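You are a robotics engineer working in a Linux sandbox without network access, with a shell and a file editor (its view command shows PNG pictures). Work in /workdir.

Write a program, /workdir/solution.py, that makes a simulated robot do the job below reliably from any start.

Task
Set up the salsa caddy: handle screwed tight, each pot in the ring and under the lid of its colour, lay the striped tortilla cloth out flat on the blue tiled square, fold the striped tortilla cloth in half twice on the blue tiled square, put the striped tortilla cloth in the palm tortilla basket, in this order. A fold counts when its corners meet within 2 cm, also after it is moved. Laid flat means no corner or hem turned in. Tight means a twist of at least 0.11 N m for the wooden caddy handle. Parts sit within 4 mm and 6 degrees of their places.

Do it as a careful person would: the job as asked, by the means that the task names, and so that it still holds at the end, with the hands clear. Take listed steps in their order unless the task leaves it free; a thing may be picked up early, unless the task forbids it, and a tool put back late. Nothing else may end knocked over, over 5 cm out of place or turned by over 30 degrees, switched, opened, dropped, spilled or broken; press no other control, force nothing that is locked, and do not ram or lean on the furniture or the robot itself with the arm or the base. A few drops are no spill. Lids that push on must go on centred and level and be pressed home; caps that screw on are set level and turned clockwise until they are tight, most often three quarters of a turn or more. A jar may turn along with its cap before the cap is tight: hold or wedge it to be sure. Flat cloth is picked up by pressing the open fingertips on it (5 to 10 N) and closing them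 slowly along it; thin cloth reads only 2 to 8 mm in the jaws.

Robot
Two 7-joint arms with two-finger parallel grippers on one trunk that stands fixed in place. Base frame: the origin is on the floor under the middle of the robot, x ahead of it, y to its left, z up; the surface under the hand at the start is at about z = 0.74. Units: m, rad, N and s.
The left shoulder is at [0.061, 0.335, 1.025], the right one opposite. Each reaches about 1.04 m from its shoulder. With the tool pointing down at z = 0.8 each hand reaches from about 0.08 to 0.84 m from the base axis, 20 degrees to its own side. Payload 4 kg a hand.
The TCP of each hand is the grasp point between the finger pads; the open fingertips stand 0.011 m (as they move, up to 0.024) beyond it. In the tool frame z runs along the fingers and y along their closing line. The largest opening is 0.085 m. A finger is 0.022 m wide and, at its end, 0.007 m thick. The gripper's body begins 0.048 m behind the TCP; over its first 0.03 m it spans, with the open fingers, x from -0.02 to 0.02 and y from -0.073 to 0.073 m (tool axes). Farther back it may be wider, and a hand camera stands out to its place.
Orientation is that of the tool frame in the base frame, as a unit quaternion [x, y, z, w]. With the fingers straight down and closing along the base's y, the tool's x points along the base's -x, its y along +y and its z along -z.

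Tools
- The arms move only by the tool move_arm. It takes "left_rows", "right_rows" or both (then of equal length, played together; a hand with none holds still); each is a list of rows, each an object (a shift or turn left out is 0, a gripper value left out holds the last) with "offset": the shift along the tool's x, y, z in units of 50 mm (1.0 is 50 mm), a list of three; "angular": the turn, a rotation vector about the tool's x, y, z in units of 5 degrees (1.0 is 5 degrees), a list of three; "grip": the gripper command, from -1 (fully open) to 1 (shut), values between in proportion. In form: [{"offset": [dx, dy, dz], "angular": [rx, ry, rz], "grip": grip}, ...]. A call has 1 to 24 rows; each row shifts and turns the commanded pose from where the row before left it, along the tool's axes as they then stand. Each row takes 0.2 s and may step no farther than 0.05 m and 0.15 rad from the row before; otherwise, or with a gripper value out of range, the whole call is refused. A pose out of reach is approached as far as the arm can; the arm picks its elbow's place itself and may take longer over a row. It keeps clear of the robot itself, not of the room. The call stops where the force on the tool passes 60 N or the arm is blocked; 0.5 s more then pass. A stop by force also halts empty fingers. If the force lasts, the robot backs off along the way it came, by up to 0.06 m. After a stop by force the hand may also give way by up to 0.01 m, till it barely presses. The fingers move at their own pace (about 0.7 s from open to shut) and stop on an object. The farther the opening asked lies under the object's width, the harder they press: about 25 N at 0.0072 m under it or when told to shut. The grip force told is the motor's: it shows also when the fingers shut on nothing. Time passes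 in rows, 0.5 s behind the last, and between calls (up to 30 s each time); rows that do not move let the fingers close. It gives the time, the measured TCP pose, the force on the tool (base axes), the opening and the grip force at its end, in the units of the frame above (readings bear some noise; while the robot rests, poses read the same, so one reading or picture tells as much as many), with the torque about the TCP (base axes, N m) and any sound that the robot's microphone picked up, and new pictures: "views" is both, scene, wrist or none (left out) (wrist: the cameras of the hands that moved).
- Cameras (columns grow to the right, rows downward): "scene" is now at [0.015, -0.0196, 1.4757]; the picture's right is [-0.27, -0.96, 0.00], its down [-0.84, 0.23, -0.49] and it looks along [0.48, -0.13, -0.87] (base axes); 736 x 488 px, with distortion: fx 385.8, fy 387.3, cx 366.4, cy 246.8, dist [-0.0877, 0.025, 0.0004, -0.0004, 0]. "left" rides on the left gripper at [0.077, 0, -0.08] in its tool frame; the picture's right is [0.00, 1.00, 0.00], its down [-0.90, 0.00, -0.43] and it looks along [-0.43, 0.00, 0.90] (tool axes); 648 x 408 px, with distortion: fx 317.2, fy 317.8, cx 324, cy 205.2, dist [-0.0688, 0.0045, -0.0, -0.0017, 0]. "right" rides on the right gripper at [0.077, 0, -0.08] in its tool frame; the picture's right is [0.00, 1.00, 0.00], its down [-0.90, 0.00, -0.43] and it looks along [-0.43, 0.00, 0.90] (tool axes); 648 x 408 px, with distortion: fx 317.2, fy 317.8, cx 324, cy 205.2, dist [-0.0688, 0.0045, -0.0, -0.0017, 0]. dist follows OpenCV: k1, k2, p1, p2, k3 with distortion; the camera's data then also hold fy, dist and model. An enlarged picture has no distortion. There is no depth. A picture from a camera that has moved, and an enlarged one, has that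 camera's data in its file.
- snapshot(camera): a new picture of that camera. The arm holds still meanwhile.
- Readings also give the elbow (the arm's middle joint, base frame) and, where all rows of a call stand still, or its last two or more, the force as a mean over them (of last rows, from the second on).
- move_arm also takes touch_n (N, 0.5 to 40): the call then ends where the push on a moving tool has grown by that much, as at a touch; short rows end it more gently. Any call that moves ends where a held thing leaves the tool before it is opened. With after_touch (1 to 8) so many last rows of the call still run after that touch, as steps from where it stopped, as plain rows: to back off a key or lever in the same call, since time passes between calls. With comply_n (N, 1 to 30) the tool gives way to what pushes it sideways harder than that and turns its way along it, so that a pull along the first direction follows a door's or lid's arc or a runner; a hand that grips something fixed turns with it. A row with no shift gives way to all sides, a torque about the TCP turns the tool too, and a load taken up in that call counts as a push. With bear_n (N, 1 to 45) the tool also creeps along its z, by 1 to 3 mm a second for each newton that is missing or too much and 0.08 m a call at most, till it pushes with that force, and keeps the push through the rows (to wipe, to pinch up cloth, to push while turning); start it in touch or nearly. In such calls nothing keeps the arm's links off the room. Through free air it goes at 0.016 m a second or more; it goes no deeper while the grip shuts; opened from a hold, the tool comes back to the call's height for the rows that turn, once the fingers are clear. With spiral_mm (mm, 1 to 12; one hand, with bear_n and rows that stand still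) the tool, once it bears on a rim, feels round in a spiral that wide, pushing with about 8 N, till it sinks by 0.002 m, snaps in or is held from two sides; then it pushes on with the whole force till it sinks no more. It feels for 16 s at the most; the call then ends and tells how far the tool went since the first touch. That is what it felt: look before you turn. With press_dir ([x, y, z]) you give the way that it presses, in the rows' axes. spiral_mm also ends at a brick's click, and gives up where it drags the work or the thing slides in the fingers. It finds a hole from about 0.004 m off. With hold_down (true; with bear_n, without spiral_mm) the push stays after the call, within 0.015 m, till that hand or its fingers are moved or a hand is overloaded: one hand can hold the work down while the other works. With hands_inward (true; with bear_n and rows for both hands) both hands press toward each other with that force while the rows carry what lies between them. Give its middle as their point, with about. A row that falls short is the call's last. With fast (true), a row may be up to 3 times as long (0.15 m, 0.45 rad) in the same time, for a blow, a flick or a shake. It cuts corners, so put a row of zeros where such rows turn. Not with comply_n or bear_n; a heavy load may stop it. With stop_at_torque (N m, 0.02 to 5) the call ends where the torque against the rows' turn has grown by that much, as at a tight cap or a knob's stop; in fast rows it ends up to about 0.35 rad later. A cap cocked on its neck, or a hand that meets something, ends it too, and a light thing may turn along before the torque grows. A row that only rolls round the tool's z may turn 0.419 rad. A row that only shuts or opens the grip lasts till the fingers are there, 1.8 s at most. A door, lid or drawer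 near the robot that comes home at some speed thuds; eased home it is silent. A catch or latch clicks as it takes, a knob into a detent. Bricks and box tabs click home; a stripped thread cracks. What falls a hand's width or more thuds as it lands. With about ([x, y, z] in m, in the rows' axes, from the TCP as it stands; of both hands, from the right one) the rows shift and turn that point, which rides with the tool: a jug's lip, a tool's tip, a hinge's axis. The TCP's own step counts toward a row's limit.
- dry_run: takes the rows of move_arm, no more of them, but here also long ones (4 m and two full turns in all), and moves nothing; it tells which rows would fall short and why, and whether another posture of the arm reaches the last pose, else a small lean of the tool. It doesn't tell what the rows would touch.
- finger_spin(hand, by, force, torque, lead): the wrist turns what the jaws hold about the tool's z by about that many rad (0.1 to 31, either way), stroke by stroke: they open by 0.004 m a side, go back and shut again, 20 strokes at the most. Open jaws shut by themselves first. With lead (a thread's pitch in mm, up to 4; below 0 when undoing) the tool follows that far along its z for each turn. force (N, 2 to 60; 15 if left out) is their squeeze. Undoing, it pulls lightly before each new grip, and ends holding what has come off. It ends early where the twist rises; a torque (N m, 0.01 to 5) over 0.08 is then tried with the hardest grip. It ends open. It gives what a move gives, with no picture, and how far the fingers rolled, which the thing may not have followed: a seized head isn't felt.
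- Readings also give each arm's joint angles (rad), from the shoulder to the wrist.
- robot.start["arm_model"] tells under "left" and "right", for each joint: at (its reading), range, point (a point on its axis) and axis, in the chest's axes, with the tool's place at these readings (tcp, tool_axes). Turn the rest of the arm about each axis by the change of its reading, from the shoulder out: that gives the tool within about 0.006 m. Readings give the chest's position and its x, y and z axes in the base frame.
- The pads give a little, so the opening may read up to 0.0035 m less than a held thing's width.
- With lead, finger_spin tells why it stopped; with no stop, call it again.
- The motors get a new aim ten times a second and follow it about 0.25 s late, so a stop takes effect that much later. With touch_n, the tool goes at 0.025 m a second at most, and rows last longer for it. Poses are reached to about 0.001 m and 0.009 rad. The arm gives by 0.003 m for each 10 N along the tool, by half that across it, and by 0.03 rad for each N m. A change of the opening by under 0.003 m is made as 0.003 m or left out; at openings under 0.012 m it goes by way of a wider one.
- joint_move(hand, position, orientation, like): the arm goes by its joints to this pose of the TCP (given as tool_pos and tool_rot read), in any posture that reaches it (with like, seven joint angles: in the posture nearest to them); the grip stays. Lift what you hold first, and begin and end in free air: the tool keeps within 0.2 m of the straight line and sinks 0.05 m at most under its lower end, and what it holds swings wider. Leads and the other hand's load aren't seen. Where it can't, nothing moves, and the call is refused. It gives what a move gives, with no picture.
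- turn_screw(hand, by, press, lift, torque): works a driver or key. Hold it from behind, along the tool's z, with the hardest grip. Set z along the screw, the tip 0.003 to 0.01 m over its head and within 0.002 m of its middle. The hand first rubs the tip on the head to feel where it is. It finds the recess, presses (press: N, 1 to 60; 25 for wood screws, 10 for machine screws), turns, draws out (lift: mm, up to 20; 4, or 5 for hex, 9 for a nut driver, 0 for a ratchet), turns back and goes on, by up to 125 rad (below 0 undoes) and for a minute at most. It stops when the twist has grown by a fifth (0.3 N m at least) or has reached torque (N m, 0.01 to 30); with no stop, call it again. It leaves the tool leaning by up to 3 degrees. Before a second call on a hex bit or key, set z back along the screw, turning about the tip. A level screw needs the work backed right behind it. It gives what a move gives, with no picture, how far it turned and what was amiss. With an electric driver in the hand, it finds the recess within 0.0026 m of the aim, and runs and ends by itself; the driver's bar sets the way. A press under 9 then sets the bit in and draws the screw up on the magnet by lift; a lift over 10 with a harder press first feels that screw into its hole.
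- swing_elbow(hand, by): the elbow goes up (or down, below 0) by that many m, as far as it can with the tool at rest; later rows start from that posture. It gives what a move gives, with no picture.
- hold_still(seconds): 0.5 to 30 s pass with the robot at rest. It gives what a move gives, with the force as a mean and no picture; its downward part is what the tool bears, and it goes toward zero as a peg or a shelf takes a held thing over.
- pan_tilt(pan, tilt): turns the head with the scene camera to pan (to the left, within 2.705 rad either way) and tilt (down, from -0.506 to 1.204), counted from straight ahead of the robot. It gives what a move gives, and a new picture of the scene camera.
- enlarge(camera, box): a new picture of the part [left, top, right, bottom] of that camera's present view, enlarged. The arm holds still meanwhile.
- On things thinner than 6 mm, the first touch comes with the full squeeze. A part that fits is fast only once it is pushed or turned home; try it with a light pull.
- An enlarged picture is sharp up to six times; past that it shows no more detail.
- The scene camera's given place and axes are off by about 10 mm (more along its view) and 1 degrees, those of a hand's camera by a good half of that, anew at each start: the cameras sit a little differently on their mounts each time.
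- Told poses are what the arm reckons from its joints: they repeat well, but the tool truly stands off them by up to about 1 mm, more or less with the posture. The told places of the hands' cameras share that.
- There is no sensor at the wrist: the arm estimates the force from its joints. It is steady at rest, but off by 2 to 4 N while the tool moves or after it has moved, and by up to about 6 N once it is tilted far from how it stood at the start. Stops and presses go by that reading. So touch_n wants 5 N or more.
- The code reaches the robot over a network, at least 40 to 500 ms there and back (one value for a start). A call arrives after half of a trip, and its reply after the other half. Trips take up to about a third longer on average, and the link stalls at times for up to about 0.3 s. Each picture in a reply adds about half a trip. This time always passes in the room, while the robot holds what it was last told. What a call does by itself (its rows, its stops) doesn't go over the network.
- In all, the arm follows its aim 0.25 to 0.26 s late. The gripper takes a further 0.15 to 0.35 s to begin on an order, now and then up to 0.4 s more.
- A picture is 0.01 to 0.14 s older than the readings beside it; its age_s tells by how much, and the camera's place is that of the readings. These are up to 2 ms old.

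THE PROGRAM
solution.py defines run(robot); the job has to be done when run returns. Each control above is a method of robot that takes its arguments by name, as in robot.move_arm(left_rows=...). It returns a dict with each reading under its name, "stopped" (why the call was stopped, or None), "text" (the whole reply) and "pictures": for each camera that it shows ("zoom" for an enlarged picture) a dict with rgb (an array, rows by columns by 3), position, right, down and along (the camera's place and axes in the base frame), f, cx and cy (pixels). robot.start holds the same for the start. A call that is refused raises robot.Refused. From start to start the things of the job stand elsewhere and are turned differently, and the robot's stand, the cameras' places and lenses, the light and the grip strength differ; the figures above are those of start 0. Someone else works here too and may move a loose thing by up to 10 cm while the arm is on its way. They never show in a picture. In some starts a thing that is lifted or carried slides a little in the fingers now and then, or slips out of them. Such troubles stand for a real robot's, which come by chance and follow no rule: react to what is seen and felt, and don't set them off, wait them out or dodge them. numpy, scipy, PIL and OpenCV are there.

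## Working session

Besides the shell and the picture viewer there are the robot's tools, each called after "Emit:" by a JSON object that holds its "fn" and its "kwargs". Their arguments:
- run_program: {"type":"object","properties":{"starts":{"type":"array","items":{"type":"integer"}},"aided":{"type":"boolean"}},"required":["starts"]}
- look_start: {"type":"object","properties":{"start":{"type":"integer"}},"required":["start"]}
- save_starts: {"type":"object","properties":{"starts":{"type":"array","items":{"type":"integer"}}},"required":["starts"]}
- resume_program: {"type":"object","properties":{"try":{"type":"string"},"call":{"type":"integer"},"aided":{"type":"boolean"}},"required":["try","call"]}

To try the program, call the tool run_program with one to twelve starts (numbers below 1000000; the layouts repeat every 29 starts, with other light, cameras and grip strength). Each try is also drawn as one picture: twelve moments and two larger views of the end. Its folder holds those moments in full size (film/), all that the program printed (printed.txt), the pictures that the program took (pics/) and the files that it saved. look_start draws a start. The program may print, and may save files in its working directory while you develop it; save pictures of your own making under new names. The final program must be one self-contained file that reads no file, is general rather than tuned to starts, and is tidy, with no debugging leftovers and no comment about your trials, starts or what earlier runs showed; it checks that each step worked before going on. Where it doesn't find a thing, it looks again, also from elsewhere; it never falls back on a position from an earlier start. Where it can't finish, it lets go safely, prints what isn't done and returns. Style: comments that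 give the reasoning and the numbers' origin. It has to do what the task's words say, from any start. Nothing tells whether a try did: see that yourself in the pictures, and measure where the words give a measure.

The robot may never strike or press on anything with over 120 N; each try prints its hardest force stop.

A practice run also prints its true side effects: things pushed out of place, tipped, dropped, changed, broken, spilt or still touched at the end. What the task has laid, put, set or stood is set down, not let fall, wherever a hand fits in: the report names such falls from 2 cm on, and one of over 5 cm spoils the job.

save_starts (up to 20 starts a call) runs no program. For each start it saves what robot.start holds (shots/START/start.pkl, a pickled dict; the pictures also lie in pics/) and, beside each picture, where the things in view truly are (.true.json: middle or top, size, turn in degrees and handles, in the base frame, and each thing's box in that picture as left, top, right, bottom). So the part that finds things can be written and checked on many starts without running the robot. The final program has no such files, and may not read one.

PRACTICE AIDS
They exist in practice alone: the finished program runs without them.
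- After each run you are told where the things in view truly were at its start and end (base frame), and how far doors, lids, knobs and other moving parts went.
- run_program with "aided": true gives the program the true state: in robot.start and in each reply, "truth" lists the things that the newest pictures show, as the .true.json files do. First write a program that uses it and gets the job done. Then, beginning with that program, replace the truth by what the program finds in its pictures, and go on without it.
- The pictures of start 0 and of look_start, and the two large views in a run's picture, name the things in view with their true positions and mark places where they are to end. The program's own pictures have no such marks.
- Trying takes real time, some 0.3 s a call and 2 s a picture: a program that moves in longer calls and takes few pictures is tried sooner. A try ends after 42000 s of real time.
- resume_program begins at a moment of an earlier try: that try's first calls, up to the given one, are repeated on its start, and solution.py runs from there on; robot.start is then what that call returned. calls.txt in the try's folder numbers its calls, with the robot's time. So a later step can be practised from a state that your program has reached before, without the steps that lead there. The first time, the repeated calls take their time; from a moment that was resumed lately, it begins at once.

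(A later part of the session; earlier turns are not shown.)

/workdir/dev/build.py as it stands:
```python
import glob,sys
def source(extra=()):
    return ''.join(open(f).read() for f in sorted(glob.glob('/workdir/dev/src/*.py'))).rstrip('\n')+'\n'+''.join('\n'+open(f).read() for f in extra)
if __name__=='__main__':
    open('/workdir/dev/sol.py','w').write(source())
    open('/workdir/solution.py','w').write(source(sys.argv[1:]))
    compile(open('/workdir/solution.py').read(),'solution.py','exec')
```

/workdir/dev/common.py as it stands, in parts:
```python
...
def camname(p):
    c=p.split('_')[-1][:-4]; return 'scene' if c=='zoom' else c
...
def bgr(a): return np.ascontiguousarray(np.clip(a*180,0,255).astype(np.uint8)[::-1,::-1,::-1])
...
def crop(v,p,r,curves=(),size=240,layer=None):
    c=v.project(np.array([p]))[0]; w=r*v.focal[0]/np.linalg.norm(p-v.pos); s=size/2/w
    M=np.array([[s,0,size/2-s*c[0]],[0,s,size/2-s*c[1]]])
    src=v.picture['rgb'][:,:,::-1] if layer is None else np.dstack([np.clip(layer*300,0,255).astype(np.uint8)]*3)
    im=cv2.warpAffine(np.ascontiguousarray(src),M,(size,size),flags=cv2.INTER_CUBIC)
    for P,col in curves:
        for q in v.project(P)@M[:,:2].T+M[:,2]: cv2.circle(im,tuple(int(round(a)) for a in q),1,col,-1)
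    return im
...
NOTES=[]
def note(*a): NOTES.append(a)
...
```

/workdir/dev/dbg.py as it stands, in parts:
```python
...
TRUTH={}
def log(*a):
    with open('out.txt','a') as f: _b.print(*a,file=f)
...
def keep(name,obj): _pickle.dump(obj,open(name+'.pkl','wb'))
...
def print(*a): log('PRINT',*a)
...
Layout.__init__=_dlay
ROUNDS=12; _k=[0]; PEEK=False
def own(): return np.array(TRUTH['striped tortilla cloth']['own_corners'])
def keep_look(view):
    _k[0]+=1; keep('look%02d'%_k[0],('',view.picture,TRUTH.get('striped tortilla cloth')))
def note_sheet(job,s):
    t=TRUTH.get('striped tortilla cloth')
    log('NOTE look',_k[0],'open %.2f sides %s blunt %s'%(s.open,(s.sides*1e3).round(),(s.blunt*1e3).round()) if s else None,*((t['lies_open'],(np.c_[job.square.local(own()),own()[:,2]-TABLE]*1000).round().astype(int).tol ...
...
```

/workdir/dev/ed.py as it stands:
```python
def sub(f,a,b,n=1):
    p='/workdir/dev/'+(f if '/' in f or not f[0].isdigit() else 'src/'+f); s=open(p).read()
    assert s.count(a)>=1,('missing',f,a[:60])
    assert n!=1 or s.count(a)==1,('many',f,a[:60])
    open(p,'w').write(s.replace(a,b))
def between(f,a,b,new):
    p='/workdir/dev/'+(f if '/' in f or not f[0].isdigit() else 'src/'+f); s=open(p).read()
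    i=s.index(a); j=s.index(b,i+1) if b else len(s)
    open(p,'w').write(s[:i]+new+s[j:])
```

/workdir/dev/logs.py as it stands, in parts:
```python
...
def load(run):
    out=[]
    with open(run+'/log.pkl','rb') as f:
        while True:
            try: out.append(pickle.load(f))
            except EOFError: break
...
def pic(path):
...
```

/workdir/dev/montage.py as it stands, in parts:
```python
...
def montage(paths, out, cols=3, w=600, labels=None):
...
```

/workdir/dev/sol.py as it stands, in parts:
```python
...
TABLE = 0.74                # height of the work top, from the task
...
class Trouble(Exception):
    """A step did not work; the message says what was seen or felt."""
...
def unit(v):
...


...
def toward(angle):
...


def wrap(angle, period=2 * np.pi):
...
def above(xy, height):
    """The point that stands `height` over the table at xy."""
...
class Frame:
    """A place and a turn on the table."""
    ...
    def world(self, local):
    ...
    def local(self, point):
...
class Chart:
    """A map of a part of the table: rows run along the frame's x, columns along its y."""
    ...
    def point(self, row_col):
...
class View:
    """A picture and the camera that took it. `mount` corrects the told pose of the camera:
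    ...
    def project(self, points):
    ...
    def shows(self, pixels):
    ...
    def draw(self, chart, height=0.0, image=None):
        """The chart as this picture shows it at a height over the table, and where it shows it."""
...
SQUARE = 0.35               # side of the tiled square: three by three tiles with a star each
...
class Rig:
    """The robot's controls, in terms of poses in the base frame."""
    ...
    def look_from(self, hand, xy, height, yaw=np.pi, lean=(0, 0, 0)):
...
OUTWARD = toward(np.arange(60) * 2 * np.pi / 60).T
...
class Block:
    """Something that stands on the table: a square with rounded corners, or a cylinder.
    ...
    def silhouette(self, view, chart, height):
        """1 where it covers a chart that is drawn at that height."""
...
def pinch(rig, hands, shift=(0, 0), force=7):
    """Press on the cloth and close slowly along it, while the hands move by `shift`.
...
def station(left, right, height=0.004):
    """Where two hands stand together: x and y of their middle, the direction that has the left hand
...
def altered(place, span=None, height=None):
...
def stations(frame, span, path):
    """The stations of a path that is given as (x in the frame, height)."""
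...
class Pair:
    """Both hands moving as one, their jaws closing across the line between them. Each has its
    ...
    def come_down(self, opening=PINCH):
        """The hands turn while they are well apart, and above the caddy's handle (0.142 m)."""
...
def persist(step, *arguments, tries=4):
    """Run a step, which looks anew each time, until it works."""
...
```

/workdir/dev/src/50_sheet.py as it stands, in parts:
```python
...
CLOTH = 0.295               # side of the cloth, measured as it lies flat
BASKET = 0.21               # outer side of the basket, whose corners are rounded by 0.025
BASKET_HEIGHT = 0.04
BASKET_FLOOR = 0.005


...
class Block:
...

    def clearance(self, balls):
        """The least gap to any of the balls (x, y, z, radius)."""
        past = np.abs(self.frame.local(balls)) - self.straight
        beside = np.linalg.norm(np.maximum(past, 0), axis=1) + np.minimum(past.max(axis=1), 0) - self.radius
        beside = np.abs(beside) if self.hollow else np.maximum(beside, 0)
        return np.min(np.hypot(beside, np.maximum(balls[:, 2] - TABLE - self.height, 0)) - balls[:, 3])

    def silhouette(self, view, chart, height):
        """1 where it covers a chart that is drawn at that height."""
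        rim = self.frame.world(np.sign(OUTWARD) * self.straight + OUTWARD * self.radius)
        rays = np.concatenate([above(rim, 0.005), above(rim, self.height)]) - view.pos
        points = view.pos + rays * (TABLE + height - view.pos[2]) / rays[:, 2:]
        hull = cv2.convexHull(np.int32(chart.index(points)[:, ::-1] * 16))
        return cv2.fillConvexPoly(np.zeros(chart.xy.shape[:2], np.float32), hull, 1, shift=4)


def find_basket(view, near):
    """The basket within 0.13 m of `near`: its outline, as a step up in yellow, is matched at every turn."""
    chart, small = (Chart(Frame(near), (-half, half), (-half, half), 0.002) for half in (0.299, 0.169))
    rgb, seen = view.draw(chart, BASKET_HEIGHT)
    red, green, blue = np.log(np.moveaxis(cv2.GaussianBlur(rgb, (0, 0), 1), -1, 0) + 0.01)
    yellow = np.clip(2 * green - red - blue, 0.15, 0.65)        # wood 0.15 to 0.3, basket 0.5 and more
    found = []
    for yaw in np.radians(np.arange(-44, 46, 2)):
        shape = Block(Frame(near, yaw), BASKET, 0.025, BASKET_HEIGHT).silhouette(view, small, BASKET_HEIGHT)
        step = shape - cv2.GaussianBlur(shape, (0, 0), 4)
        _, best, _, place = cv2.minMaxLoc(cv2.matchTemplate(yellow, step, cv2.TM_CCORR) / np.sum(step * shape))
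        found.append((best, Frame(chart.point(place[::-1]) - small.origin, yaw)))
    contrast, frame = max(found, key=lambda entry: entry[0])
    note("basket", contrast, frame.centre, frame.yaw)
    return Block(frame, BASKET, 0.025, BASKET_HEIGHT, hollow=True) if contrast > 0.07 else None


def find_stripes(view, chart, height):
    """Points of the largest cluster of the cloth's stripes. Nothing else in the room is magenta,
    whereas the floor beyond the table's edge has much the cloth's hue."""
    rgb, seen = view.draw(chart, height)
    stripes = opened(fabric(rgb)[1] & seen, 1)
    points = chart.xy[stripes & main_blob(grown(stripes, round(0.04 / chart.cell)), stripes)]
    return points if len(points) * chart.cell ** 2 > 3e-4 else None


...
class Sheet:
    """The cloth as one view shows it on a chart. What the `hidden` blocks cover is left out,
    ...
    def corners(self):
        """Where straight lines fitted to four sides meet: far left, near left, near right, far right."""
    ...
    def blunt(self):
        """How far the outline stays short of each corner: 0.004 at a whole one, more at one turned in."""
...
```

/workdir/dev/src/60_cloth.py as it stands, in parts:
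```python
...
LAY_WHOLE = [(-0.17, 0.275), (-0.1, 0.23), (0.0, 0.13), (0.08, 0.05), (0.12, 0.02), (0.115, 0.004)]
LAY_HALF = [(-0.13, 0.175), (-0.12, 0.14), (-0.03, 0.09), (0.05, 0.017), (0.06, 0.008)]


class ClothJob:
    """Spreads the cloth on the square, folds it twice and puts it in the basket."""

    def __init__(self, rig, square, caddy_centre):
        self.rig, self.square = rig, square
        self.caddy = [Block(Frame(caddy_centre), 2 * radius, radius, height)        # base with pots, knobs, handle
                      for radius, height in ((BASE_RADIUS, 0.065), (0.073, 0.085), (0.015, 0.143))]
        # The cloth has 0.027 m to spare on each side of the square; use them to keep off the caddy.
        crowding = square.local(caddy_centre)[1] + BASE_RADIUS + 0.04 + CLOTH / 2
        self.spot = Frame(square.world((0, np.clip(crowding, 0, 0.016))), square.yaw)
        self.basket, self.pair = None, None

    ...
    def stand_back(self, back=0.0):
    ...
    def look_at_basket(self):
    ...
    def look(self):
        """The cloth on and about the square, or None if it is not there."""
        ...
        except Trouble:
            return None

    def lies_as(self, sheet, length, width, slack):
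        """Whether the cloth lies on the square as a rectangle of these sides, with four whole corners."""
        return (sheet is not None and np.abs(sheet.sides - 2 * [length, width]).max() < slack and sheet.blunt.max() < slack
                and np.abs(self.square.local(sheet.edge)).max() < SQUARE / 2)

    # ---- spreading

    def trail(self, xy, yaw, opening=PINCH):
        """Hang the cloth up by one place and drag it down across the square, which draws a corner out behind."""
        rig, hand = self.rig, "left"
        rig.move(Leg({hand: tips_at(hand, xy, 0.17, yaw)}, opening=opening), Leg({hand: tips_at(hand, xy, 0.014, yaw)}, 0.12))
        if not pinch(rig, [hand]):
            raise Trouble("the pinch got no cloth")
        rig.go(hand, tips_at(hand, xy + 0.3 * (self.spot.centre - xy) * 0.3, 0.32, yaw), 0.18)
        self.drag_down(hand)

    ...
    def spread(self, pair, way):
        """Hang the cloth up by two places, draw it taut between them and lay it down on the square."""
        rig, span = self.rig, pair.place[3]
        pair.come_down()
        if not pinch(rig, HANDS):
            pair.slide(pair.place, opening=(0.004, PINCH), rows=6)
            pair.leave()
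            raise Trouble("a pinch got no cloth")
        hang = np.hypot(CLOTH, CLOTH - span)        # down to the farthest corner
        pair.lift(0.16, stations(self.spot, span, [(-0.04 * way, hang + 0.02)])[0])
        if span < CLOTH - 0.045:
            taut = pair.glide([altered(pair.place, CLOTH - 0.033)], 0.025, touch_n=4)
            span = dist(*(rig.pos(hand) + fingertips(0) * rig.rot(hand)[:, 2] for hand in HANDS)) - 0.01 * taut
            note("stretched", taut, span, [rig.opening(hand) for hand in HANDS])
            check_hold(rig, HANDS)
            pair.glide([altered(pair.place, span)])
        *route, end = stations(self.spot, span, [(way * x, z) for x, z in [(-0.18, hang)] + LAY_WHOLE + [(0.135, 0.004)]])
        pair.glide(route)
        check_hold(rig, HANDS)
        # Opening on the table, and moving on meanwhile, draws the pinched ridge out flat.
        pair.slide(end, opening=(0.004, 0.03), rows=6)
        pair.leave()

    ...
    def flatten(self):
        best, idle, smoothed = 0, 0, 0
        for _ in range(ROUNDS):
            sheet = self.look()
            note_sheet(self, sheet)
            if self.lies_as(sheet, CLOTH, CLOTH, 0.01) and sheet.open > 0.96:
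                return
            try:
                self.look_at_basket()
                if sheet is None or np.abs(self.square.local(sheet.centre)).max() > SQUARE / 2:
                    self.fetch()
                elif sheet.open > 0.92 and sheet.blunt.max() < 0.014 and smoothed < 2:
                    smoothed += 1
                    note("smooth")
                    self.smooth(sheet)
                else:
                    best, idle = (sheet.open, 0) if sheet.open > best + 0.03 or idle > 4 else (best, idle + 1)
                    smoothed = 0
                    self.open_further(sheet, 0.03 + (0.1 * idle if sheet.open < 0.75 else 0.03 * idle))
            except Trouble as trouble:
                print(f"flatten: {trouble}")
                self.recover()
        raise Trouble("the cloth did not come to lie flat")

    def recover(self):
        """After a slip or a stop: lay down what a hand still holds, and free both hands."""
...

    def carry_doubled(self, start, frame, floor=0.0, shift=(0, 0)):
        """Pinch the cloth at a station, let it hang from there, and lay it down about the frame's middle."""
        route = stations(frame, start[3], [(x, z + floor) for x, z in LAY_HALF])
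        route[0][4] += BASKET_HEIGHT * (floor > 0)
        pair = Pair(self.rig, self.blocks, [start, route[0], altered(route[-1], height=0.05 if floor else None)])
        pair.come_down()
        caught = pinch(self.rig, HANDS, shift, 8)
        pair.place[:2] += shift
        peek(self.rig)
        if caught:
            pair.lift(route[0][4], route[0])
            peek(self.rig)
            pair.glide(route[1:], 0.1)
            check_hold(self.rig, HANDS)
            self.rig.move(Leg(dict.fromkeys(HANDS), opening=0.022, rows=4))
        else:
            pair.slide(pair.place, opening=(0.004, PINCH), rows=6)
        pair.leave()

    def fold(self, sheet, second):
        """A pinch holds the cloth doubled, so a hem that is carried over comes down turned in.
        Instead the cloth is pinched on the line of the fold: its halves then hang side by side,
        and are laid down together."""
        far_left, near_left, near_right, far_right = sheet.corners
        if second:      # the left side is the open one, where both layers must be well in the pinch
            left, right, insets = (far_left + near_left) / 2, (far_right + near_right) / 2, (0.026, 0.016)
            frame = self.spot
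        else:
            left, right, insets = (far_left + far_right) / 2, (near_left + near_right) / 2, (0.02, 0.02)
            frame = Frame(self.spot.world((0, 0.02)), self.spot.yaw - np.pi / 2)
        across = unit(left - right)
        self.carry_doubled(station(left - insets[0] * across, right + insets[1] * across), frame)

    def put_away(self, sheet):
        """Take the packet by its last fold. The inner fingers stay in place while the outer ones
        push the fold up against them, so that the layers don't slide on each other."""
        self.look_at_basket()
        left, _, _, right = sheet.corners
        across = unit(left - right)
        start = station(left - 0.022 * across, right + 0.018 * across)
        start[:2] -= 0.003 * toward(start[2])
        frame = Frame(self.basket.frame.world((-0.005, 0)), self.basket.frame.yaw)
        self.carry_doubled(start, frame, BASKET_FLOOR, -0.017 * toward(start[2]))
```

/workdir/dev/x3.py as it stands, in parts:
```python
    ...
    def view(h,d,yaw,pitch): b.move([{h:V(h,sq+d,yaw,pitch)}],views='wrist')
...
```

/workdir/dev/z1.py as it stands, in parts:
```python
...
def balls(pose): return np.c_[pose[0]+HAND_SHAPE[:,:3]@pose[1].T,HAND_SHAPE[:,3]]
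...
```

```bash
cd /workdir && ls -d runs/* | awk -F_ '{print $1}' | uniq -c | tr '\n' ' '; ls runs/018_start24/pics; grep -n "NOTE basket" runs/018_start24/out.txt; python3 - <<'E'
import pickle
c,y,m,T=pickle.load(open('/workdir/runs/018_start24/cal.pkl','rb'))
print(T['palm tortilla basket']); print(T.keys())
E
cat dev/mock.py | head -80; ls dev
```

```text
      1 runs/003       2 runs/004       6 runs/005      12 runs/006       4 runs/007       1 runs/008       4 runs/009       4 runs/010       6 runs/011       1 runs/012       1 runs/013      12 runs/015       1 runs/016       1 runs/017       1 runs/018 110_zoom.json
110_zoom.png
111_scene.json
111_scene.png
113_zoom.json
113_zoom.png
114_zoom.json
114_zoom.png
121_left.json
121_left.png
122_right.json
122_right.png
126_left.json
126_left.png
127_right.json
127_right.png
134_zoom.json
134_zoom.png
140_left.json
140_left.png
141_right.json
141_right.png
144_left.json
144_left.png
145_right.json
145_right.png
151_zoom.json
151_zoom.png
152_zoom.json
152_zoom.png
158_left.json
158_left.png
159_right.json
159_right.png
163_left.json
163_left.png
164_right.json
164_right.png
170_zoom.json
170_zoom.png
6:NOTE basket 0.1297 [0.381  0.3375] 0.0349
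48:NOTE basket 0.129 [0.381  0.3375] 0.0349
{'name': 'palm tortilla basket', 'centre': [0.385, 0.345, 0.76], 'size': [0.21, 0.21, 0.04], 'yaw': -89.0, 'tilt': 0, 'foot_top_z': [0.74, 0.78]}
dict_keys(['stone caddy base', 'red salsa pot', 'red pot lid', 'green salsa pot', 'green pot lid', 'white cream pot', 'white pot lid', 'wooden caddy handle', 'striped tortilla cloth', 'blue tiled square', 'tortilla basket', 'palm tortilla basket', 'purple prep board'])
"""Kinematics-free mock robot for catching slips in the code: replays one picture."""
import sys,pickle,numpy as np
from scipy.spatial.transform import Rotation as R
class Mock:
    class Refused(Exception): pass
    def __init__(s,run,looks):
        s.cal=pickle.load(open(run+'/cal.pkl','rb')); s.looks=[pickle.load(open(f'{run}/look{k:02d}.pkl','rb')) for k in looks]; s.i=0
        s.st={'clock':0,'stopped':None,'text':'','pictures':{'scene':s.looks[0][1]}}
        for h,y in (('left',.4),('right',-.4)):
            s.st.update({h+'_tool_pos':[.46,y,1.05],h+'_tool_rot':R.from_matrix(np.diag([1.,-1,-1])).as_quat(),h+'_ft_force':[0,0,0],h+'_moment':[0,0,0],h+'_opening':.085,h+'_finger_force':0,h+'_joint angles':[0]*7,h+'_elbow':[0,0,0]})
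        s.start=dict(s.st,truth=list(s.cal[3].values())); s.yaw={'left':np.pi,'right':np.pi}
    def move_arm(s,**k):
        for h,sd in (('left',1),('right',-1)):
            p=np.array(s.st[h+'_tool_pos']); r=R.from_quat(s.st[h+'_tool_rot'])
            for row in k.get(h+'_rows',[]):
                assert np.linalg.norm(row['offset'])<=1.0 and np.linalg.norm(row['angular'])*np.radians(5)<=.15,row
                p=p+r.apply(row['offset'])*.05; d=R.from_rotvec(np.radians(5)*np.array(row['angular'])); s.yaw[h]+=r.apply(d.as_rotvec())[2]; r=r*d
                if 'grip' in row: s.st[h+'_opening']=max(.002,(1-row['grip'])/2*.085)
            q=-sd*(s.yaw[h]-np.pi-np.arctan2(p[1]-.33*sd,p[0]-.06))
            if abs(q)>3.05: print('Q7',h,q)
            s.st[h+'_tool_pos']=p.round(4).tolist(); s.st[h+'_tool_rot']=r.as_quat(); s.st[h+'_joint angles']=[0]*6+[round(float(q),2)]
        return dict(s.st)
    def enlarge(s,**k):
        if min(s.st['left_opening'],s.st['right_opening'])>.02: s.i+=1
        tag,p,t=s.looks[min(s.i,len(s.looks))-1]; return dict(s.st,pictures={'zoom':p},truth=[t])
    def snapshot(s,camera): return dict(s.st,pictures={camera:s.looks[0][1]})
build.py
common.py
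dbg.py
ed.py
kin.py
logs.py
looks.py
mock.py
montage.py
pa.py
pm.py
res.py
resumed.py
sol.py
src
t.py
t_b.py
t_c0.py
t_c1.py
t_c2.py
t_c3.py
t_cal.py
t_cal2.py
t_cal3.py
t_col.py
t_l2.py
t_lay.py
t_mock.py
t_prof.py
t_rim.py
t_rim2.py
t_v.py
var.py
vars.py
x1.py
x2.py
x3.py
xlib.py
y1.py
y2.py
y3.py
z1.py
z2.py
z3.py
z4.py
z5.py
z6.py
```

```bash
cd /workdir/dev && cat t_b.py; cat logs.py; cat > t_b2.py <<'E'
from common import *
run='/workdir/runs/018_start24'
c,y,m,T=pickle.load(open(run+'/cal.pkl','rb'))
B=T['palm tortilla basket']; b=Block(Frame(B['centre'],wrap(np.radians(B['yaw']),np.pi/2)),.21,.025,.04,True)
rim=b.frame.world(np.sign(OUTWARD)*b.straight+OUTWARD*b.radius)
ims=[]
for n in ('114_zoom','170_zoom'):
    v=View(pic(f'{run}/pics/{n}.png'),'scene',m['scene'])
    ims.append(crop(v,np.array(B['centre']),0.16,[(above(rim,.04),(0,0,255)),(above(rim,0),(255,0,0))],size=520))
cv2.imwrite('../view/a.png',np.hstack(ims))
E
python3 t_b2.py
```

```text
from common import *
for run in SURVEYS[:4]:
    sq,V,T=survey(run); vs=V[17:21]; B=T['stone caddy base']
    ch=Chart(Frame(B['centre']),(-.12,.12),(-.12,.12),0.0025)
    b=find_base(vs,{c:find_rims(vs,ch,c) for c in COLOURS})
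    print([round((np.degrees(heading(r.foot[:2]-b.centre))-B['yaw'])%360) for r in b.rings.values()])
for s in range(29):
    T={}
    for f in glob.glob(f'/workdir/shots/{s}/pics/*.true.json'):
        for t in json.load(open(f))['things']: T[t['name']]=t
    B=T['stone caddy base']; c=np.array(B['centre'][:2]); sq=np.array(T['blue tiled square']['top'][:2])
    R=[c+.0643*toward(np.radians(B['yaw']+a)) for a in (0,120,240)]
    far=max(dist(r,SHOULDER['right']) for r in R)
    near=min(dist(c,t['centre']) for n,t in T.items() if 'pot' in n or 'handle' in n)
    L=T.get('caddy leaflet'); 
    lf=Frame(L['centre'],np.radians(L['yaw']+90)).local(c) if L else np.zeros(2)
    print(s,'sq',sq,'rel',((c-sq)*1e3).round(),'far %.3f'%far,'nearest part %.3f'%near,'overlap %.0f'%((c[1]-sq[1]+.098+.175)*1e3),'leaflet',(lf*1e3).round(), L and L['yaw'], L and ((L['centre'][:2]-sq)*1e3).round())
import pickle,json,glob,cv2,numpy as np,os
def load(run):
    out=[]
    with open(run+'/log.pkl','rb') as f:
        while True:
            try: out.append(pickle.load(f))
            except EOFError: break
    return out
def pic(path):
    c=json.load(open(path[:-4]+'.json')); c={k:(np.array(v) if isinstance(v,list) else v) for k,v in c.items()}
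    c['rgb']=cv2.imread(path)[:,:,::-1].copy(); return c
```

View /workdir/view/a.png

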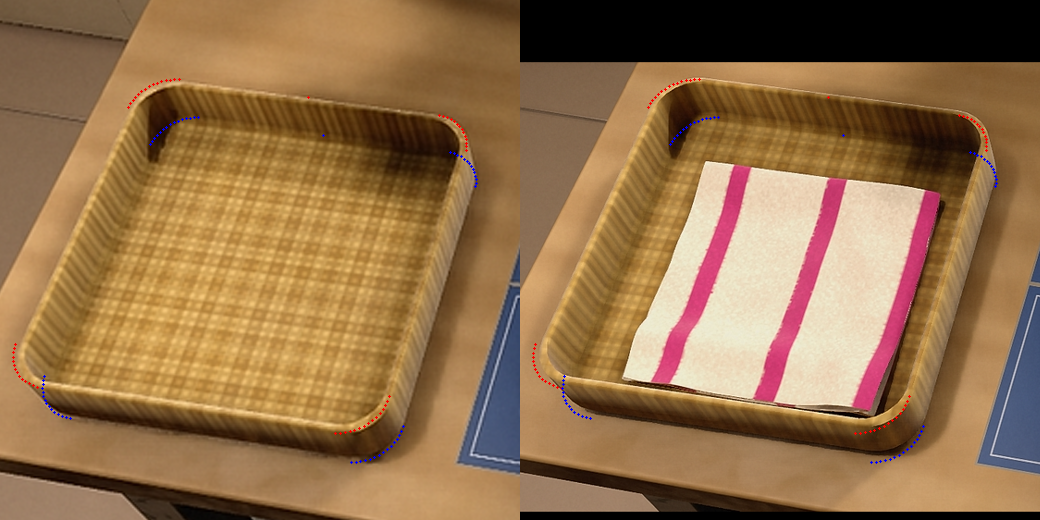

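```bash
cd /workdir/dev && cat > t_b2.py <<'E'
from common import *
ims=[]
for run,n in (('018_start24','114_zoom'),):
    run='/workdir/runs/'+run
    c,y,m,T=pickle.load(open(run+'/cal.pkl','rb'))
    B=T['palm tortilla basket']; b=Block(Frame(B['centre'],wrap(np.radians(B['yaw']),np.pi/2)),.21,.03,.04,True)
    v=View(pic(f'{run}/pics/{n}.png'),'scene',m['scene'])
    ch=Chart(Frame(B['centre']),(-.17,.17),(-.17,.17),.001)
    rgb,seen=v.draw(ch,.04)
    red, green, blue = np.log(np.moveaxis(cv2.GaussianBlur(rgb, (0, 0), 1), -1, 0) + 0.01)
    sil=b.silhouette(v,ch,.04)
    e=(sil>0)&~(cv2.erode(sil,np.ones((3,3)))>0)
    L=np.log(rgb[...,1]+.02); tex=np.abs(cv2.GaussianBlur(L,(0,0),.8)-cv2.GaussianBlur(L,(0,0),2))
    for a in (rgb,(2*green-red-blue-.1)*2.5,(green-red+.35)*5,(green-blue-.3)*2,tex*30,(red-blue-.4)*1.5):
        a=a if a.ndim==3 else np.dstack([a]*3)
        a=a.copy(); a[e&(np.indices(e.shape).sum(0)%4==0)]=(1.4,0,0); ims.append(bgr(a))
montage(ims,'../view/a.png',3,340,['rgb','2g-r-b','g-r','g-b','tex','r-b'])
E
python3 t_b2.py; ls ../runs/015_start24/pics | grep png | tr '\n' ' '
```

```text
000_left.png 000_right.png 000_scene.png 005_scene.png 006_scene.png 007_zoom.png 009_left.png 012_left.png 014_left.png 016_left.png 019_left.png 023_right.png 025_right.png 028_right.png 030_right.png 033_right.png 048_zoom.png 066_zoom.png 077_zoom.png 086_zoom.png 098_zoom.png 109_zoom.png 114_zoom.png 116_zoom.png 117_left.png 120_zoom.png 127_zoom.png 129_zoom.png 130_left.png 135_zoom.png 
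```

View /workdir/view/a.png

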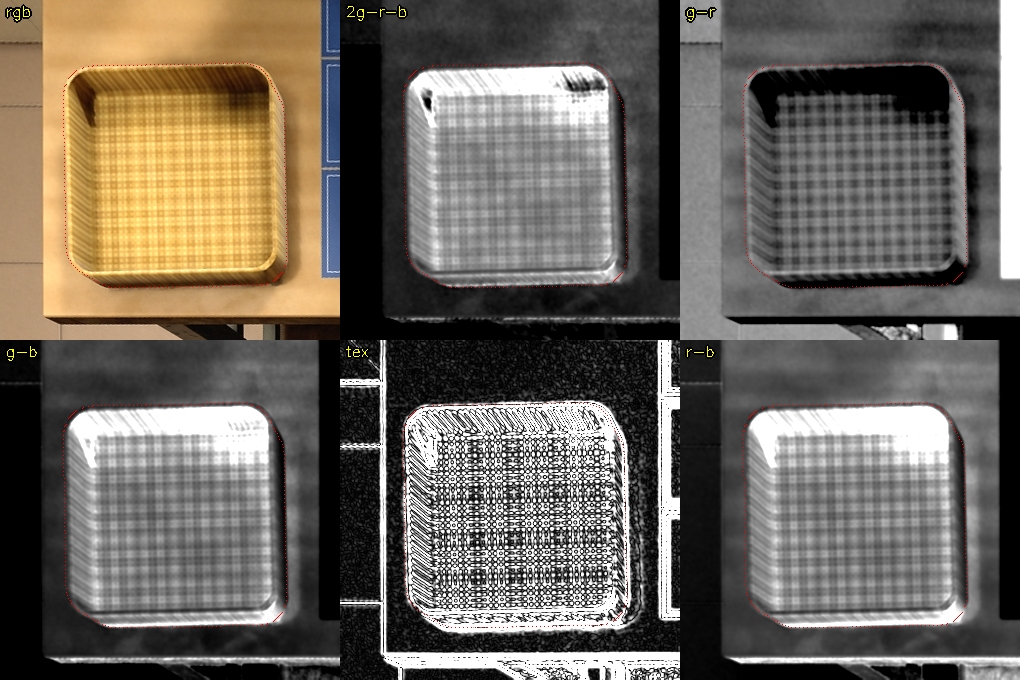

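```bash
cd /workdir/dev && python3 - <<'E'
from ed import *
between('50_sheet.py','def find_basket','def find_stripes','''def find_basket(view, near):
    """The basket within 0.13 m of `near`: its opening, as a step up in yellow, is matched at every turn."""
    chart, small = (Chart(Frame(near), (-half, half), (-half, half), 0.002) for half in (0.289, 0.159))
    red, green, blue = np.log(np.moveaxis(cv2.GaussianBlur(view.draw(chart, BASKET_HEIGHT)[0], (0, 0), 1), -1, 0) + 0.01)
    yellow = np.clip(2 * green - red - blue, 0.12, 0.45)        # wood 0.1 to 0.25, the weave 0.3 and more
    found = []
    for yaw in np.radians(np.arange(-44, 46, 2)):
        shape = np.float32(basket_at(Frame(near, yaw)).outside(small.xy) < -0.003)
        step = shape - cv2.GaussianBlur(shape, (0, 0), 4)
        _, best, _, place = cv2.minMaxLoc(cv2.matchTemplate(yellow, step, cv2.TM_CCORR) / np.sum(step * shape))
        found.append((best, Frame(chart.point(place[::-1]) - small.origin, yaw)))
    contrast, frame = max(found, key=lambda entry: entry[0])
    note("basket", contrast, frame.centre, frame.yaw)
    return basket_at(frame) if contrast > 0.05 else None


''')
between('50_sheet.py','    def clearance','    def silhouette','''    def outside(self, points):
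        """How far points lie outside its outline; below 0 within."""
        past = np.abs(self.frame.local(points)) - self.straight
        return np.linalg.norm(np.maximum(past, 0), axis=-1) + np.minimum(past.max(axis=-1), 0) - self.radius

    def clearance(self, balls):
        """The least gap to any of the balls (x, y, z, radius)."""
        beside = np.abs(self.outside(balls)) if self.hollow else np.maximum(self.outside(balls), 0)
        return np.min(np.hypot(beside, np.maximum(balls[:, 2] - TABLE - self.height, 0)) - balls[:, 3])

''')
sub('50_sheet.py','def find_basket','''def basket_at(frame):
    return Block(frame, BASKET, 0.03, BASKET_HEIGHT, hollow=True)


def find_basket''')
sub('50_sheet.py','rounded by 0.025','rounded by 0.03')
E
cat > t_b2.py <<'E'
from common import *
for run in sorted(glob.glob('/workdir/runs/01[158]_*')):
    if not os.path.exists(run+'/cal.pkl'): continue
    c,y,m,T=pickle.load(open(run+'/cal.pkl','rb')); sq=Frame(c,y)
    B=T['palm tortilla basket']; out=[]
    P=sorted(glob.glob(run+'/pics/*.png'))
    P=[p for p in P if 'scene' in p][-1:]+[p for p in P if 'zoom' in p][1:3]+[p for p in P if 'left' in p][2:3]
    for p in P:
        v=View(pic(p),camname(p),m[camname(p)])
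        if not v.shows(v.project(above(np.array(B['centre'][:2])+np.array([[.1,.1],[-.1,.1],[.1,-.1],[-.1,-.1]]),.04))).all(): continue
        find_basket(v,sq.world((-.06,.32))); _,k,cc,yy=NOTES[-1]
        out.append('%s %.2f %s %.0f'%(p.split('/')[-1][:-4],k,((cc-B['centre'][:2])*1e3).round(),wrap(np.degrees(yy)-B['yaw'],90)))
    print(run[-11:],' | '.join(out))
E
python3 t_b2.py
```

```text
011_start14 006_scene 0.11 [ 0. -1.] 0 | 012_left 0.16 [ 0. -1.] 0
011_start16 006_scene 0.13 [-0. -1.] 1 | 012_left 0.15 [ 2. -1.] -1
011_start17 006_scene 0.08 [-10.   0.] 2
011_start18 006_scene 0.09 [-13.  -1.] 3
011_start24 006_scene 0.11 [-14.  -3.] 1
/011_start8 006_scene 0.10 [-14.  -1.] 0
015_start14 006_scene 0.11 [ 1. -1.] 0 | 012_left 0.16 [ 1. -1.] 0
015_start16 006_scene 0.13 [-0. -1.] -1 | 012_left 0.14 [ 2. -1.] -1
015_start17 006_scene 0.09 [-10.   0.] 2
015_start18 006_scene 0.10 [-13.  -1.] 3
015_start24 006_scene 0.12 [-14.  -3.] 1
015_start37 006_scene 0.11 [-11.  -2.] 0
015_start43 006_scene 0.12 [-12.  -2.] 0 | 012_left 0.16 [ 0. -2.] 0
015_start45 006_scene 0.12 [ 1. -1.] 1
015_start47 006_scene 0.09 [-11.  -2.] 3 | 012_left 0.17 [1. 0.] -1
015_start53 006_scene 0.11 [-13.  -1.] -1
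/015_start8 006_scene 0.10 [-14.  -1.] 0
018_start24 111_scene 0.11 [-14.  -3.] 1 | 114_zoom 0.13 [ 2. -1.] 1
```

```bash
cd /workdir/dev && python3 - <<'E'
from ed import *
between('50_sheet.py','        shape = np.float32(basket_at','        found.append((best','''        basket = basket_at(Frame(near, yaw))
        # The outer walls count for neither side, since they take on the colour of what they face.
        within, around = (area * (1 - cv2.GaussianBlur(area, (0, 0), 4)) for area in
                          (np.float32(basket.outside(small.xy) < -0.004), 1 - basket.silhouette(view, small, BASKET_HEIGHT)))
        _, best, _, place = cv2.minMaxLoc(cv2.matchTemplate(yellow, within / within.sum() - around / around.sum(), cv2.TM_CCORR))
''')
E
python3 t_b2.py
```

```text
011_start14 006_scene 0.20 [0. 1.] -2 | 012_left 0.22 [ 0. -1.] 0
011_start16 006_scene 0.22 [-0. -1.] 1 | 012_left 0.18 [-0. -1.] -1
011_start17 006_scene 0.16 [2. 0.] 0
011_start18 006_scene 0.16 [1. 1.] -1
011_start24 006_scene 0.19 [0. 1.] -1
/011_start8 006_scene 0.18 [ 0. -5.] 2
015_start14 006_scene 0.20 [1. 1.] 0 | 012_left 0.22 [ 1. -1.] 0
015_start16 006_scene 0.22 [-0. -1.] -1 | 012_left 0.18 [ 2. -1.] -1
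015_start17 006_scene 0.17 [2. 0.] 0
015_start18 006_scene 0.16 [1. 1.] -1
015_start24 006_scene 0.19 [-0. -1.] 1
015_start37 006_scene 0.20 [ 1. -2.] 2
015_start43 006_scene 0.21 [-2.  0.] 0 | 012_left 0.20 [ 0. -2.] 0
015_start45 006_scene 0.21 [ 1. -1.] 1
015_start47 006_scene 0.15 [1. 0.] -1 | 012_left 0.23 [-1.  0.] -1
015_start53 006_scene 0.16 [ 1. -1.] 1
/015_start8 006_scene 0.18 [ 0. -3.] 2
018_start24 111_scene 0.19 [-0. -1.] 1 | 114_zoom 0.20 [-0.  1.] 1
```

```bash
cd /workdir/dev && python3 - <<'E'
from ed import *
sub('50_sheet.py','contrast > 0.05','contrast > 0.08')
sub('60_cloth.py','''(0.05, 0.017), (0.06, 0.008)]
''','''(0.05, 0.017), (0.06, 0.008)]
# Into the basket the packet is drawn over the near rim, which keeps all four layers trailing.
LAY_IN_BASKET = [(-0.115, 0.2), (-0.115, 0.15), (-0.025, 0.095), (0.057, 0.022), (0.066, 0.013)]
SHAPES = [(CLOTH, CLOTH), (CLOTH, CLOTH / 2), (CLOTH / 2, CLOTH / 2)]       # after 0, 1 and 2 folds
''')
between('60_cloth.py','    def lies_as','    # ---- spreading','''    def lies_with(self, sheet, folds):
        """Whether the cloth lies on the square in the shape that so many true folds give it. Layers
        that miss each other by the 2 cm allowed make a side 1 cm longer."""
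        return (sheet is not None and np.abs(sheet.sides - 2 * SHAPES[folds]).max() < 0.01
                and sheet.blunt.max() < 0.01 + 0.002 * folds and sheet.open > 0.96 / 2 ** folds
                and np.abs(self.square.local(sheet.edge)).max() < SQUARE / 2)

    def lies_in_basket(self):
        self.stand_back()
        view = self.rig.look_from("left", self.basket.frame.centre, 0.33)
        keep_look(view)
        try:
            sheet = Sheet(view, Chart(self.basket.frame, (-0.14, 0.14), (-0.14, 0.14), 0.0015), height=0.01)
        except Trouble:
            return False
        note_sheet(self, sheet)
        return np.abs(sheet.sides - CLOTH / 2).max() < 0.02 and self.basket.outside(sheet.edge).max() < 0.005

''')
sub('60_cloth.py','xy + 0.3 * (self.spot.centre - xy) * 0.3','xy + 0.1 * (self.spot.centre - xy)')
sub('60_cloth.py','''            if self.lies_as(sheet, CLOTH, CLOTH, 0.01) and sheet.open > 0.96:
                return
''','''            if self.lies_with(sheet, 0):
                return sheet
''')
between('60_cloth.py','    def carry_doubled','        pair.come_down()','''    def carry_doubled(self, start, frame, path, shift=(0, 0)):
        """Pinch the cloth at a station, let it hang from there, and lay it down about the frame's middle."""
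        route = stations(frame, start[3], path)
        pair = Pair(self.rig, self.blocks, [start, route[0], altered(route[-1], height=0.05)])
''')
sub('60_cloth.py','right + insets[1] * across), frame)','right + insets[1] * across), frame, LAY_HALF)')
between('60_cloth.py','        frame = Frame(self.basket.frame.world((-0.005',None,'''        self.carry_doubled(start, self.basket.frame, LAY_IN_BASKET, -0.017 * toward(start[2]))

    def do(self):
        """The three steps. A missed pinch leaves the cloth as it was, and is tried again."""
        try:
            sheet = self.flatten()
            for folds, step in enumerate((self.fold_first, self.fold_second, self.put_away)):
                if not self.lies_with(sheet, folds):
                    raise Trouble(f"the corners do not meet after fold {folds}")
                for _ in range(3):
                    step(sheet)
                    sheet = self.look()
                    note_sheet(self, sheet)
                    if not self.lies_with(sheet, folds):
                        break
            if not self.lies_in_basket():
                raise Trouble("the cloth is not seen folded in the basket")
        except Trouble:
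            self.recover()
            raise


''')
between('60_cloth.py','    def fold(self','    def put_away','''    def fold_first(self, sheet):
        """A pinch holds the cloth doubled, so a hem that is carried over comes down turned in.
        Instead the cloth is pinched on the line of the fold: its halves then hang side by side,
        and are laid down together."""
        far, near = sheet.corners[[0, 3]].mean(axis=0), sheet.corners[[1, 2]].mean(axis=0)
        inset = 0.02 * unit(near - far)
        self.carry_doubled(station(far + inset, near - inset), Frame(self.spot.world((0, 0.02)), self.spot.yaw - np.pi / 2),
                           LAY_HALF)

    def fold_second(self, sheet):
        """The left side is the open one, where both layers must be well in the pinch."""
        left, right = sheet.corners[[0, 1]].mean(axis=0), sheet.corners[[2, 3]].mean(axis=0)
        across = unit(right - left)
        self.carry_doubled(station(left + 0.026 * across, right - 0.016 * across), self.spot, LAY_HALF)

''')
sub('60_cloth.py','self.basket, self.pair = None, None','self.basket = None')
sub('50_sheet.py','BASKET_FLOOR = 0.005\n','')
E
cat > z7.py <<'E'
def run(robot):
    rig=Rig(robot)
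    try:
        sq=persist(find_workplace,rig); keep('cal',(sq.centre,sq.yaw,rig.mounts,TRUTH))
        c=ClothJob(rig,sq,np.array(TRUTH['stone caddy base']['centre'][:2]))
        c.do(); log('NOTE DONE')
    except Exception: log(_tb.format_exc())
    o=own(); log('END',TRUTH['striped tortilla cloth'],np.linalg.norm(o[:,None]-o,axis=2).max())
E
sed -i 's/ROUNDS=12/ROUNDS=13/' dbg.py
sed -i "s/keep('look%02d'%_k\[0\],('',view.picture/keep('look%02d'%_k[0],('' if view.camera=='scene' else '*',view.picture/" dbg.py
python3 build.py dbg.py z7.py && ls ../runs/018_start24/*.pkl ../runs/015_start24/*.pkl && python3 t_mock.py 018_start24 '[1,2,3,3]' | cut -c1-170; python3 t_mock.py 015_start24 '[1,2,3,4,5,6]' | cut -c1-170
```

```text
../runs/015_start24/cal.pkl
../runs/015_start24/log.pkl
../runs/015_start24/look01.pkl
../runs/015_start24/look02.pkl
../runs/015_start24/look03.pkl
../runs/015_start24/look04.pkl
../runs/015_start24/look05.pkl
../runs/015_start24/look06.pkl
../runs/015_start24/look07.pkl
../runs/015_start24/look08.pkl
../runs/015_start24/look09.pkl
../runs/015_start24/look10.pkl
../runs/015_start24/look11.pkl
../runs/015_start24/look12.pkl
../runs/018_start24/cal.pkl
../runs/018_start24/log.pkl
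../runs/018_start24/look01.pkl
../runs/018_start24/look02.pkl
../runs/018_start24/look03.pkl
0.0474553108215332
NOTE look 1 open 0.99 sides [293. 290. 292. 295.] blunt [3. 3. 4. 5.] 0.99 [[-139, -144, 4], [-140, 145, 1], [151, 150, 5], [155, -146, 1]]
Traceback (most recent call last):
  File "<string>", line 1743, in run
  File "<string>", line 1637, in do
  File "<string>", line 1610, in fold_first
  File "<string>", line 1589, in carry_doubled
  File "<string>", line 1297, in __init__
  File "<string>", line 1313, in stand
  File "<string>", line 1313, in <genexpr>
  File "<string>", line 1240, in room
  File "<string>", line 1240, in <genexpr>
AttributeError: 'NoneType' object has no attribute 'clearance'

END {'name': 'striped tortilla cloth', 'centre': [0.473, 0.03, 0.741], 'corners': [[0.325, 0.174, 0.741], [0.326, -0.115, 0.744], [0.62, -0.116, 0.741], [0.616, 0.18, 0.7

4.410125255584717
NOTE look 1 open 0.44 sides [209. 188. 197. 191.] blunt [18. 12.  8.  1.] 0.44 [[85, -90, 1], [-78, 31, 1], [29, 76, 1], [120, -7, 3]]
NOTE hold 1.1349 [[-0.054326869052547716, 0.03505372113562617], [0.07754903686350909, -0.0636369746044112]] -1.0 0.0145
NOTE pair [0.4769 0.0153 0.9293 0.1647 0.004 ] (3.141592653589793, 0) 0.0145
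NOTE pinch [0.002, 0.002] [0, 0]
NOTE lifted [0.002, 0.002]
NOTE stretched False 0.262 [0.002, 0.002]
NOTE look 2 open 0.88 sides [265. 288. 260. 288.] blunt [1. 1. 4. 8.] 0.88 [[-151, -139, 1], [-161, 131, 1], [121, 143, 7], [121, -145, 1]]
NOTE hold 1.4719 [[0.10043581229316559, -0.1265956032363654], [0.10367877478315445, 0.12569612773118338]] 1.0 0.015
NOTE pair [ 0.5674  0.0292 -0.0119  0.2523  0.004 ] (0, 0) 0.015
NOTE pinch [0.002, 0.002] [0, 0]
NOTE lifted [0.002, 0.002]
NOTE look 3 open 0.90 sides [255. 436. 152. 604.] blunt [55.  3.  0. 14.] 0.17 [[-232, -149, 66], [-242, 132, 66], [-208, 112, 300], [-207, -106, 297]]
NOTE hold 0.5603 [[-0.08491718058036708, 0.09163966509462604], [-0.09800287152003122, -0.14104416016587176]] -1.0 0.015
NOTE pair [ 0.3739  0.0048 -0.0552  0.2331  0.004 ] (0, 0) 0.015
NOTE pinch [0.002, 0.002] [0, 0]
NOTE lifted [0.002, 0.002]
NOTE stretched False 0.262 [0.002, 0.002]
NOTE look 4 open 0.81 sides [243. 299. 253. 271.] blunt [ 4.  6.  5. 10.] 0.8 [[-97, -150, 1], [-93, 143, 1], [135, 130, 2], [136, -133, 1]]
NOTE hold 1.5426 [[-0.08841314048195338, 0.1275638446072218], [-0.09256380368207219, -0.1344243598722104]] -1.0 0.015
NOTE pair [ 0.3748  0.0261 -0.0149  0.262   0.004 ] (0, 0) 0.015
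NOTE pinch [0.002, 0.002] [0, 0]
NOTE lifted [0.002, 0.002]
NOTE look 5 open 0.86 sides [260. 294. 257. 284.] blunt [11.  2.  6.  9.] 0.86 [[-104, -139, 1], [-96, 149, 1], [154, 136, 2], [136, -134, 1]]
NOTE hold 1.4116 [[-0.09001840676121613, 0.13200046198144888], [-0.09998198155065735, -0.12165886489177583]] -1.0 0.015
NOTE pair [ 0.3703  0.0347 -0.0383  0.2539  0.004 ] (0, 0) 0.015
NOTE pinch [0.002, 0.002] [0, 0]
NOTE lifted [0.002, 0.002]
NOTE look 6 open 0.88 sides [270. 290. 258. 286.] blunt [9. 5. 7. 9.] 0.88 [[-111, -126, 1], [-102, 154, 1], [157, 141, 2], [136, -134, 1]]
NOTE hold 1.5314 [[0.13497634794466465, 0.12436014111497744], [-0.09846460463673382, 0.1355729510126291]] 1.0 0.0147
NOTE pair [0.4834 0.1596 1.5238 0.2337 0.004 ] (3.141592653589793, 0) 0.0147
NOTE pinch [0.002, 0.002] [0, 0]
NOTE lifted [0.002, 0.002]
NOTE stretched False 0.262 [0.002, 0.002]
NOTE look 7 open 0.88 sides [270. 290. 258. 286.] blunt [9. 5. 7. 9.] 0.88 [[-111, -126, 1], [-102, 154, 1], [157, 141, 2], [136, -134, 1]]
NOTE hold 1.5557 [[0.13497634794466465, 0.12436014111497744], [-0.09846460463673382, 0.1355729510126291]] 1.0 0.0147
NOTE pair [0.4834 0.1596 1.5238 0.2337 0.004 ] (3.141592653589793, 0) 0.0147
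NOTE pinch [0.002, 0.002] [0, 0]
NOTE lifted [0.002, 0.002]
NOTE stretched False 0.262 [0.002, 0.002]
NOTE look 8 open 0.88 sides [270. 290. 258. 286.] blunt [9. 5. 7. 9.] 0.88 [[-111, -126, 1], [-102, 154, 1], [157, 141, 2], [136, -134, 1]]
NOTE hold 1.4358 [[-0.09846460463673382, 0.1355729510126291], [-0.104334865615303, -0.10932583319254956]] -1.0 0.015
NOTE pair [ 0.3639  0.0426 -0.023   0.245   0.004 ] (0, 0) 0.015
NOTE pinch [0.002, 0.002] [0, 0]
NOTE lifted [0.002, 0.002]
NOTE stretched False 0.262 [0.002, 0.002]
NOTE look 9 open 0.88 sides [270. 290. 258. 286.] blunt [9. 5. 7. 9.] 0.88 [[-111, -126, 1], [-102, 154, 1], [157, 141, 2], [136, -134, 1]]
NOTE hold 1.4586 [[0.13497634794466465, 0.12436014111497744], [-0.09846460463673382, 0.1355729510126291]] 1.0 0.0147
NOTE pair [0.4834 0.1596 1.5238 0.2337 0.004 ] (3.141592653589793, 0) 0.0147
NOTE pinch [0.002, 0.002] [0, 0]
NOTE lifted [0.002, 0.002]
NOTE stretched False 0.262 [0.002, 0.002]
NOTE look 10 open 0.88 sides [270. 290. 258. 286.] blunt [9. 5. 7. 9.] 0.88 [[-111, -126, 1], [-102, 154, 1], [157, 141, 2], [136, -134, 1]]
NOTE hold 1.4829 [[0.13497634794466465, 0.12436014111497744], [-0.09846460463673382, 0.1355729510126291]] 1.0 0.0147
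NOTE pair [0.4834 0.1596 1.5238 0.2337 0.004 ] (3.141592653589793, 0) 0.0147
NOTE pinch [0.002, 0.002] [0, 0]
NOTE lifted [0.002, 0.002]
NOTE stretched False 0.262 [0.002, 0.002]
NOTE look 11 open 0.88 sides [270. 290. 258. 286.] blunt [9. 5. 7. 9.] 0.88 [[-111, -126, 1], [-102, 154, 1], [157, 141, 2], [136, -134, 1]]
NOTE hold 1.5072 [[0.13497634794466465, 0.12436014111497744], [-0.09846460463673382, 0.1355729510126291]] 1.0 0.0147
NOTE pair [0.4834 0.1596 1.5238 0.2337 0.004 ] (3.141592653589793, 0) 0.0147
NOTE pinch [0.002, 0.002] [0, 0]
NOTE lifted [0.002, 0.002]
NOTE stretched False 0.262 [0.002, 0.002]
NOTE look 12 open 0.88 sides [270. 290. 258. 286.] blunt [9. 5. 7. 9.] 0.88 [[-111, -126, 1], [-102, 154, 1], [157, 141, 2], [136, -134, 1]]
NOTE hold 1.5314 [[0.13497634794466465, 0.12436014111497744], [-0.09846460463673382, 0.1355729510126291]] 1.0 0.0147
NOTE pair [0.4834 0.1596 1.5238 0.2337 0.004 ] (3.141592653589793, 0) 0.0147
NOTE pinch [0.002, 0.002] [0, 0]
NOTE lifted [0.002, 0.002]
NOTE stretched False 0.262 [0.002, 0.002]
NOTE look 13 open 0.88 sides [270. 290. 258. 286.] blunt [9. 5. 7. 9.] 0.88 [[-111, -126, 1], [-102, 154, 1], [157, 141, 2], [136, -134, 1]]
NOTE hold 1.5557 [[0.13497634794466465, 0.12436014111497744], [-0.09846460463673382, 0.1355729510126291]] 1.0 0.0147
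NOTE pair [0.4834 0.1596 1.5238 0.2337 0.004 ] (3.141592653589793, 0) 0.0147
NOTE pinch [0.002, 0.002] [0, 0]
NOTE lifted [0.002, 0.002]
NOTE stretched False 0.262 [0.002, 0.002]
Traceback (most recent call last):
  File "<string>", line 1743, in run
  File "<string>", line 1632, in do
  File "<string>", line 1567, in flatten
Trouble: the cloth did not come to lie flat

END {'name': 'striped tortilla cloth', 'centre': [0.476, 0.04, 0.743], 'corners': [[0.34, -0.096, 0.741], [0.601, -0.104, 0.741], [0.622, 0.171, 0.742], [0.348, 0.184, 0.
```

```bash
cd /workdir/dev && python3 - <<'E'
from ed import *
sub('60_cloth.py','''            note_sheet(self, sheet)
            if self.lies_with(sheet, 0):
                return sheet
            try:
                self.look_at_basket()
''','''            self.look_at_basket()
            note_sheet(self, sheet)
            if self.lies_with(sheet, 0):
                return sheet
            try:
''')
E
python3 build.py dbg.py z7.py && python3 t_mock.py 018_start24 '[1,2,3,3]' | cut -c1-150 | tail -22
```

```text
NOTE pinch [0.002, 0.002] [0, 0]
NOTE lifted [0.002, 0.002]
NOTE look 3 open 0.26 sides [151. 149. 155. 147.] blunt [2. 8. 6. 4.] 0.27 [[-75, 74, 4], [-73, 75, 7], [-60, 82, 1], [-74, 68, 1]]
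NOTE pair [0.5419 0.0357 0.0497 0.1068 0.004 ] (0, 0) 0.0142
NOTE pinch [0.002, 0.002] [0, 0]
NOTE lifted [0.002, 0.002]
NOTE look 4 open 0.26 sides [151. 149. 155. 147.] blunt [2. 8. 6. 4.] 0.27 [[-75, 74, 4], [-73, 75, 7], [-60, 82, 1], [-74, 68, 1]]
NOTE pair [0.5419 0.0357 0.0497 0.1068 0.004 ] (0, 0) 0.0142
NOTE pinch [0.002, 0.002] [0, 0]
NOTE lifted [0.002, 0.002]
NOTE look 5 open 0.26 sides [151. 149. 155. 147.] blunt [2. 8. 6. 4.] 0.27 [[-75, 74, 4], [-73, 75, 7], [-60, 82, 1], [-74, 68, 1]]
NOTE pair [0.5419 0.0357 0.0497 0.1068 0.004 ] (0, 0) 0.0142
NOTE pinch [0.002, 0.002] [0, 0]
NOTE lifted [0.002, 0.002]
NOTE look 6 open 0.26 sides [151. 149. 155. 147.] blunt [2. 8. 6. 4.] 0.27 [[-75, 74, 4], [-73, 75, 7], [-60, 82, 1], [-74, 68, 1]]
Traceback (most recent call last):
  File "<string>", line 1743, in run
  File "<string>", line 1643, in do
Trouble: the cloth is not seen folded in the basket

END {'name': 'striped tortilla cloth', 'centre': [0.465, 0.038, 0.744], 'corners': [[0.39, 0.104, 0.744], [0.393, -0.037, 0.758], [0.539, -0.036, 0.75
```

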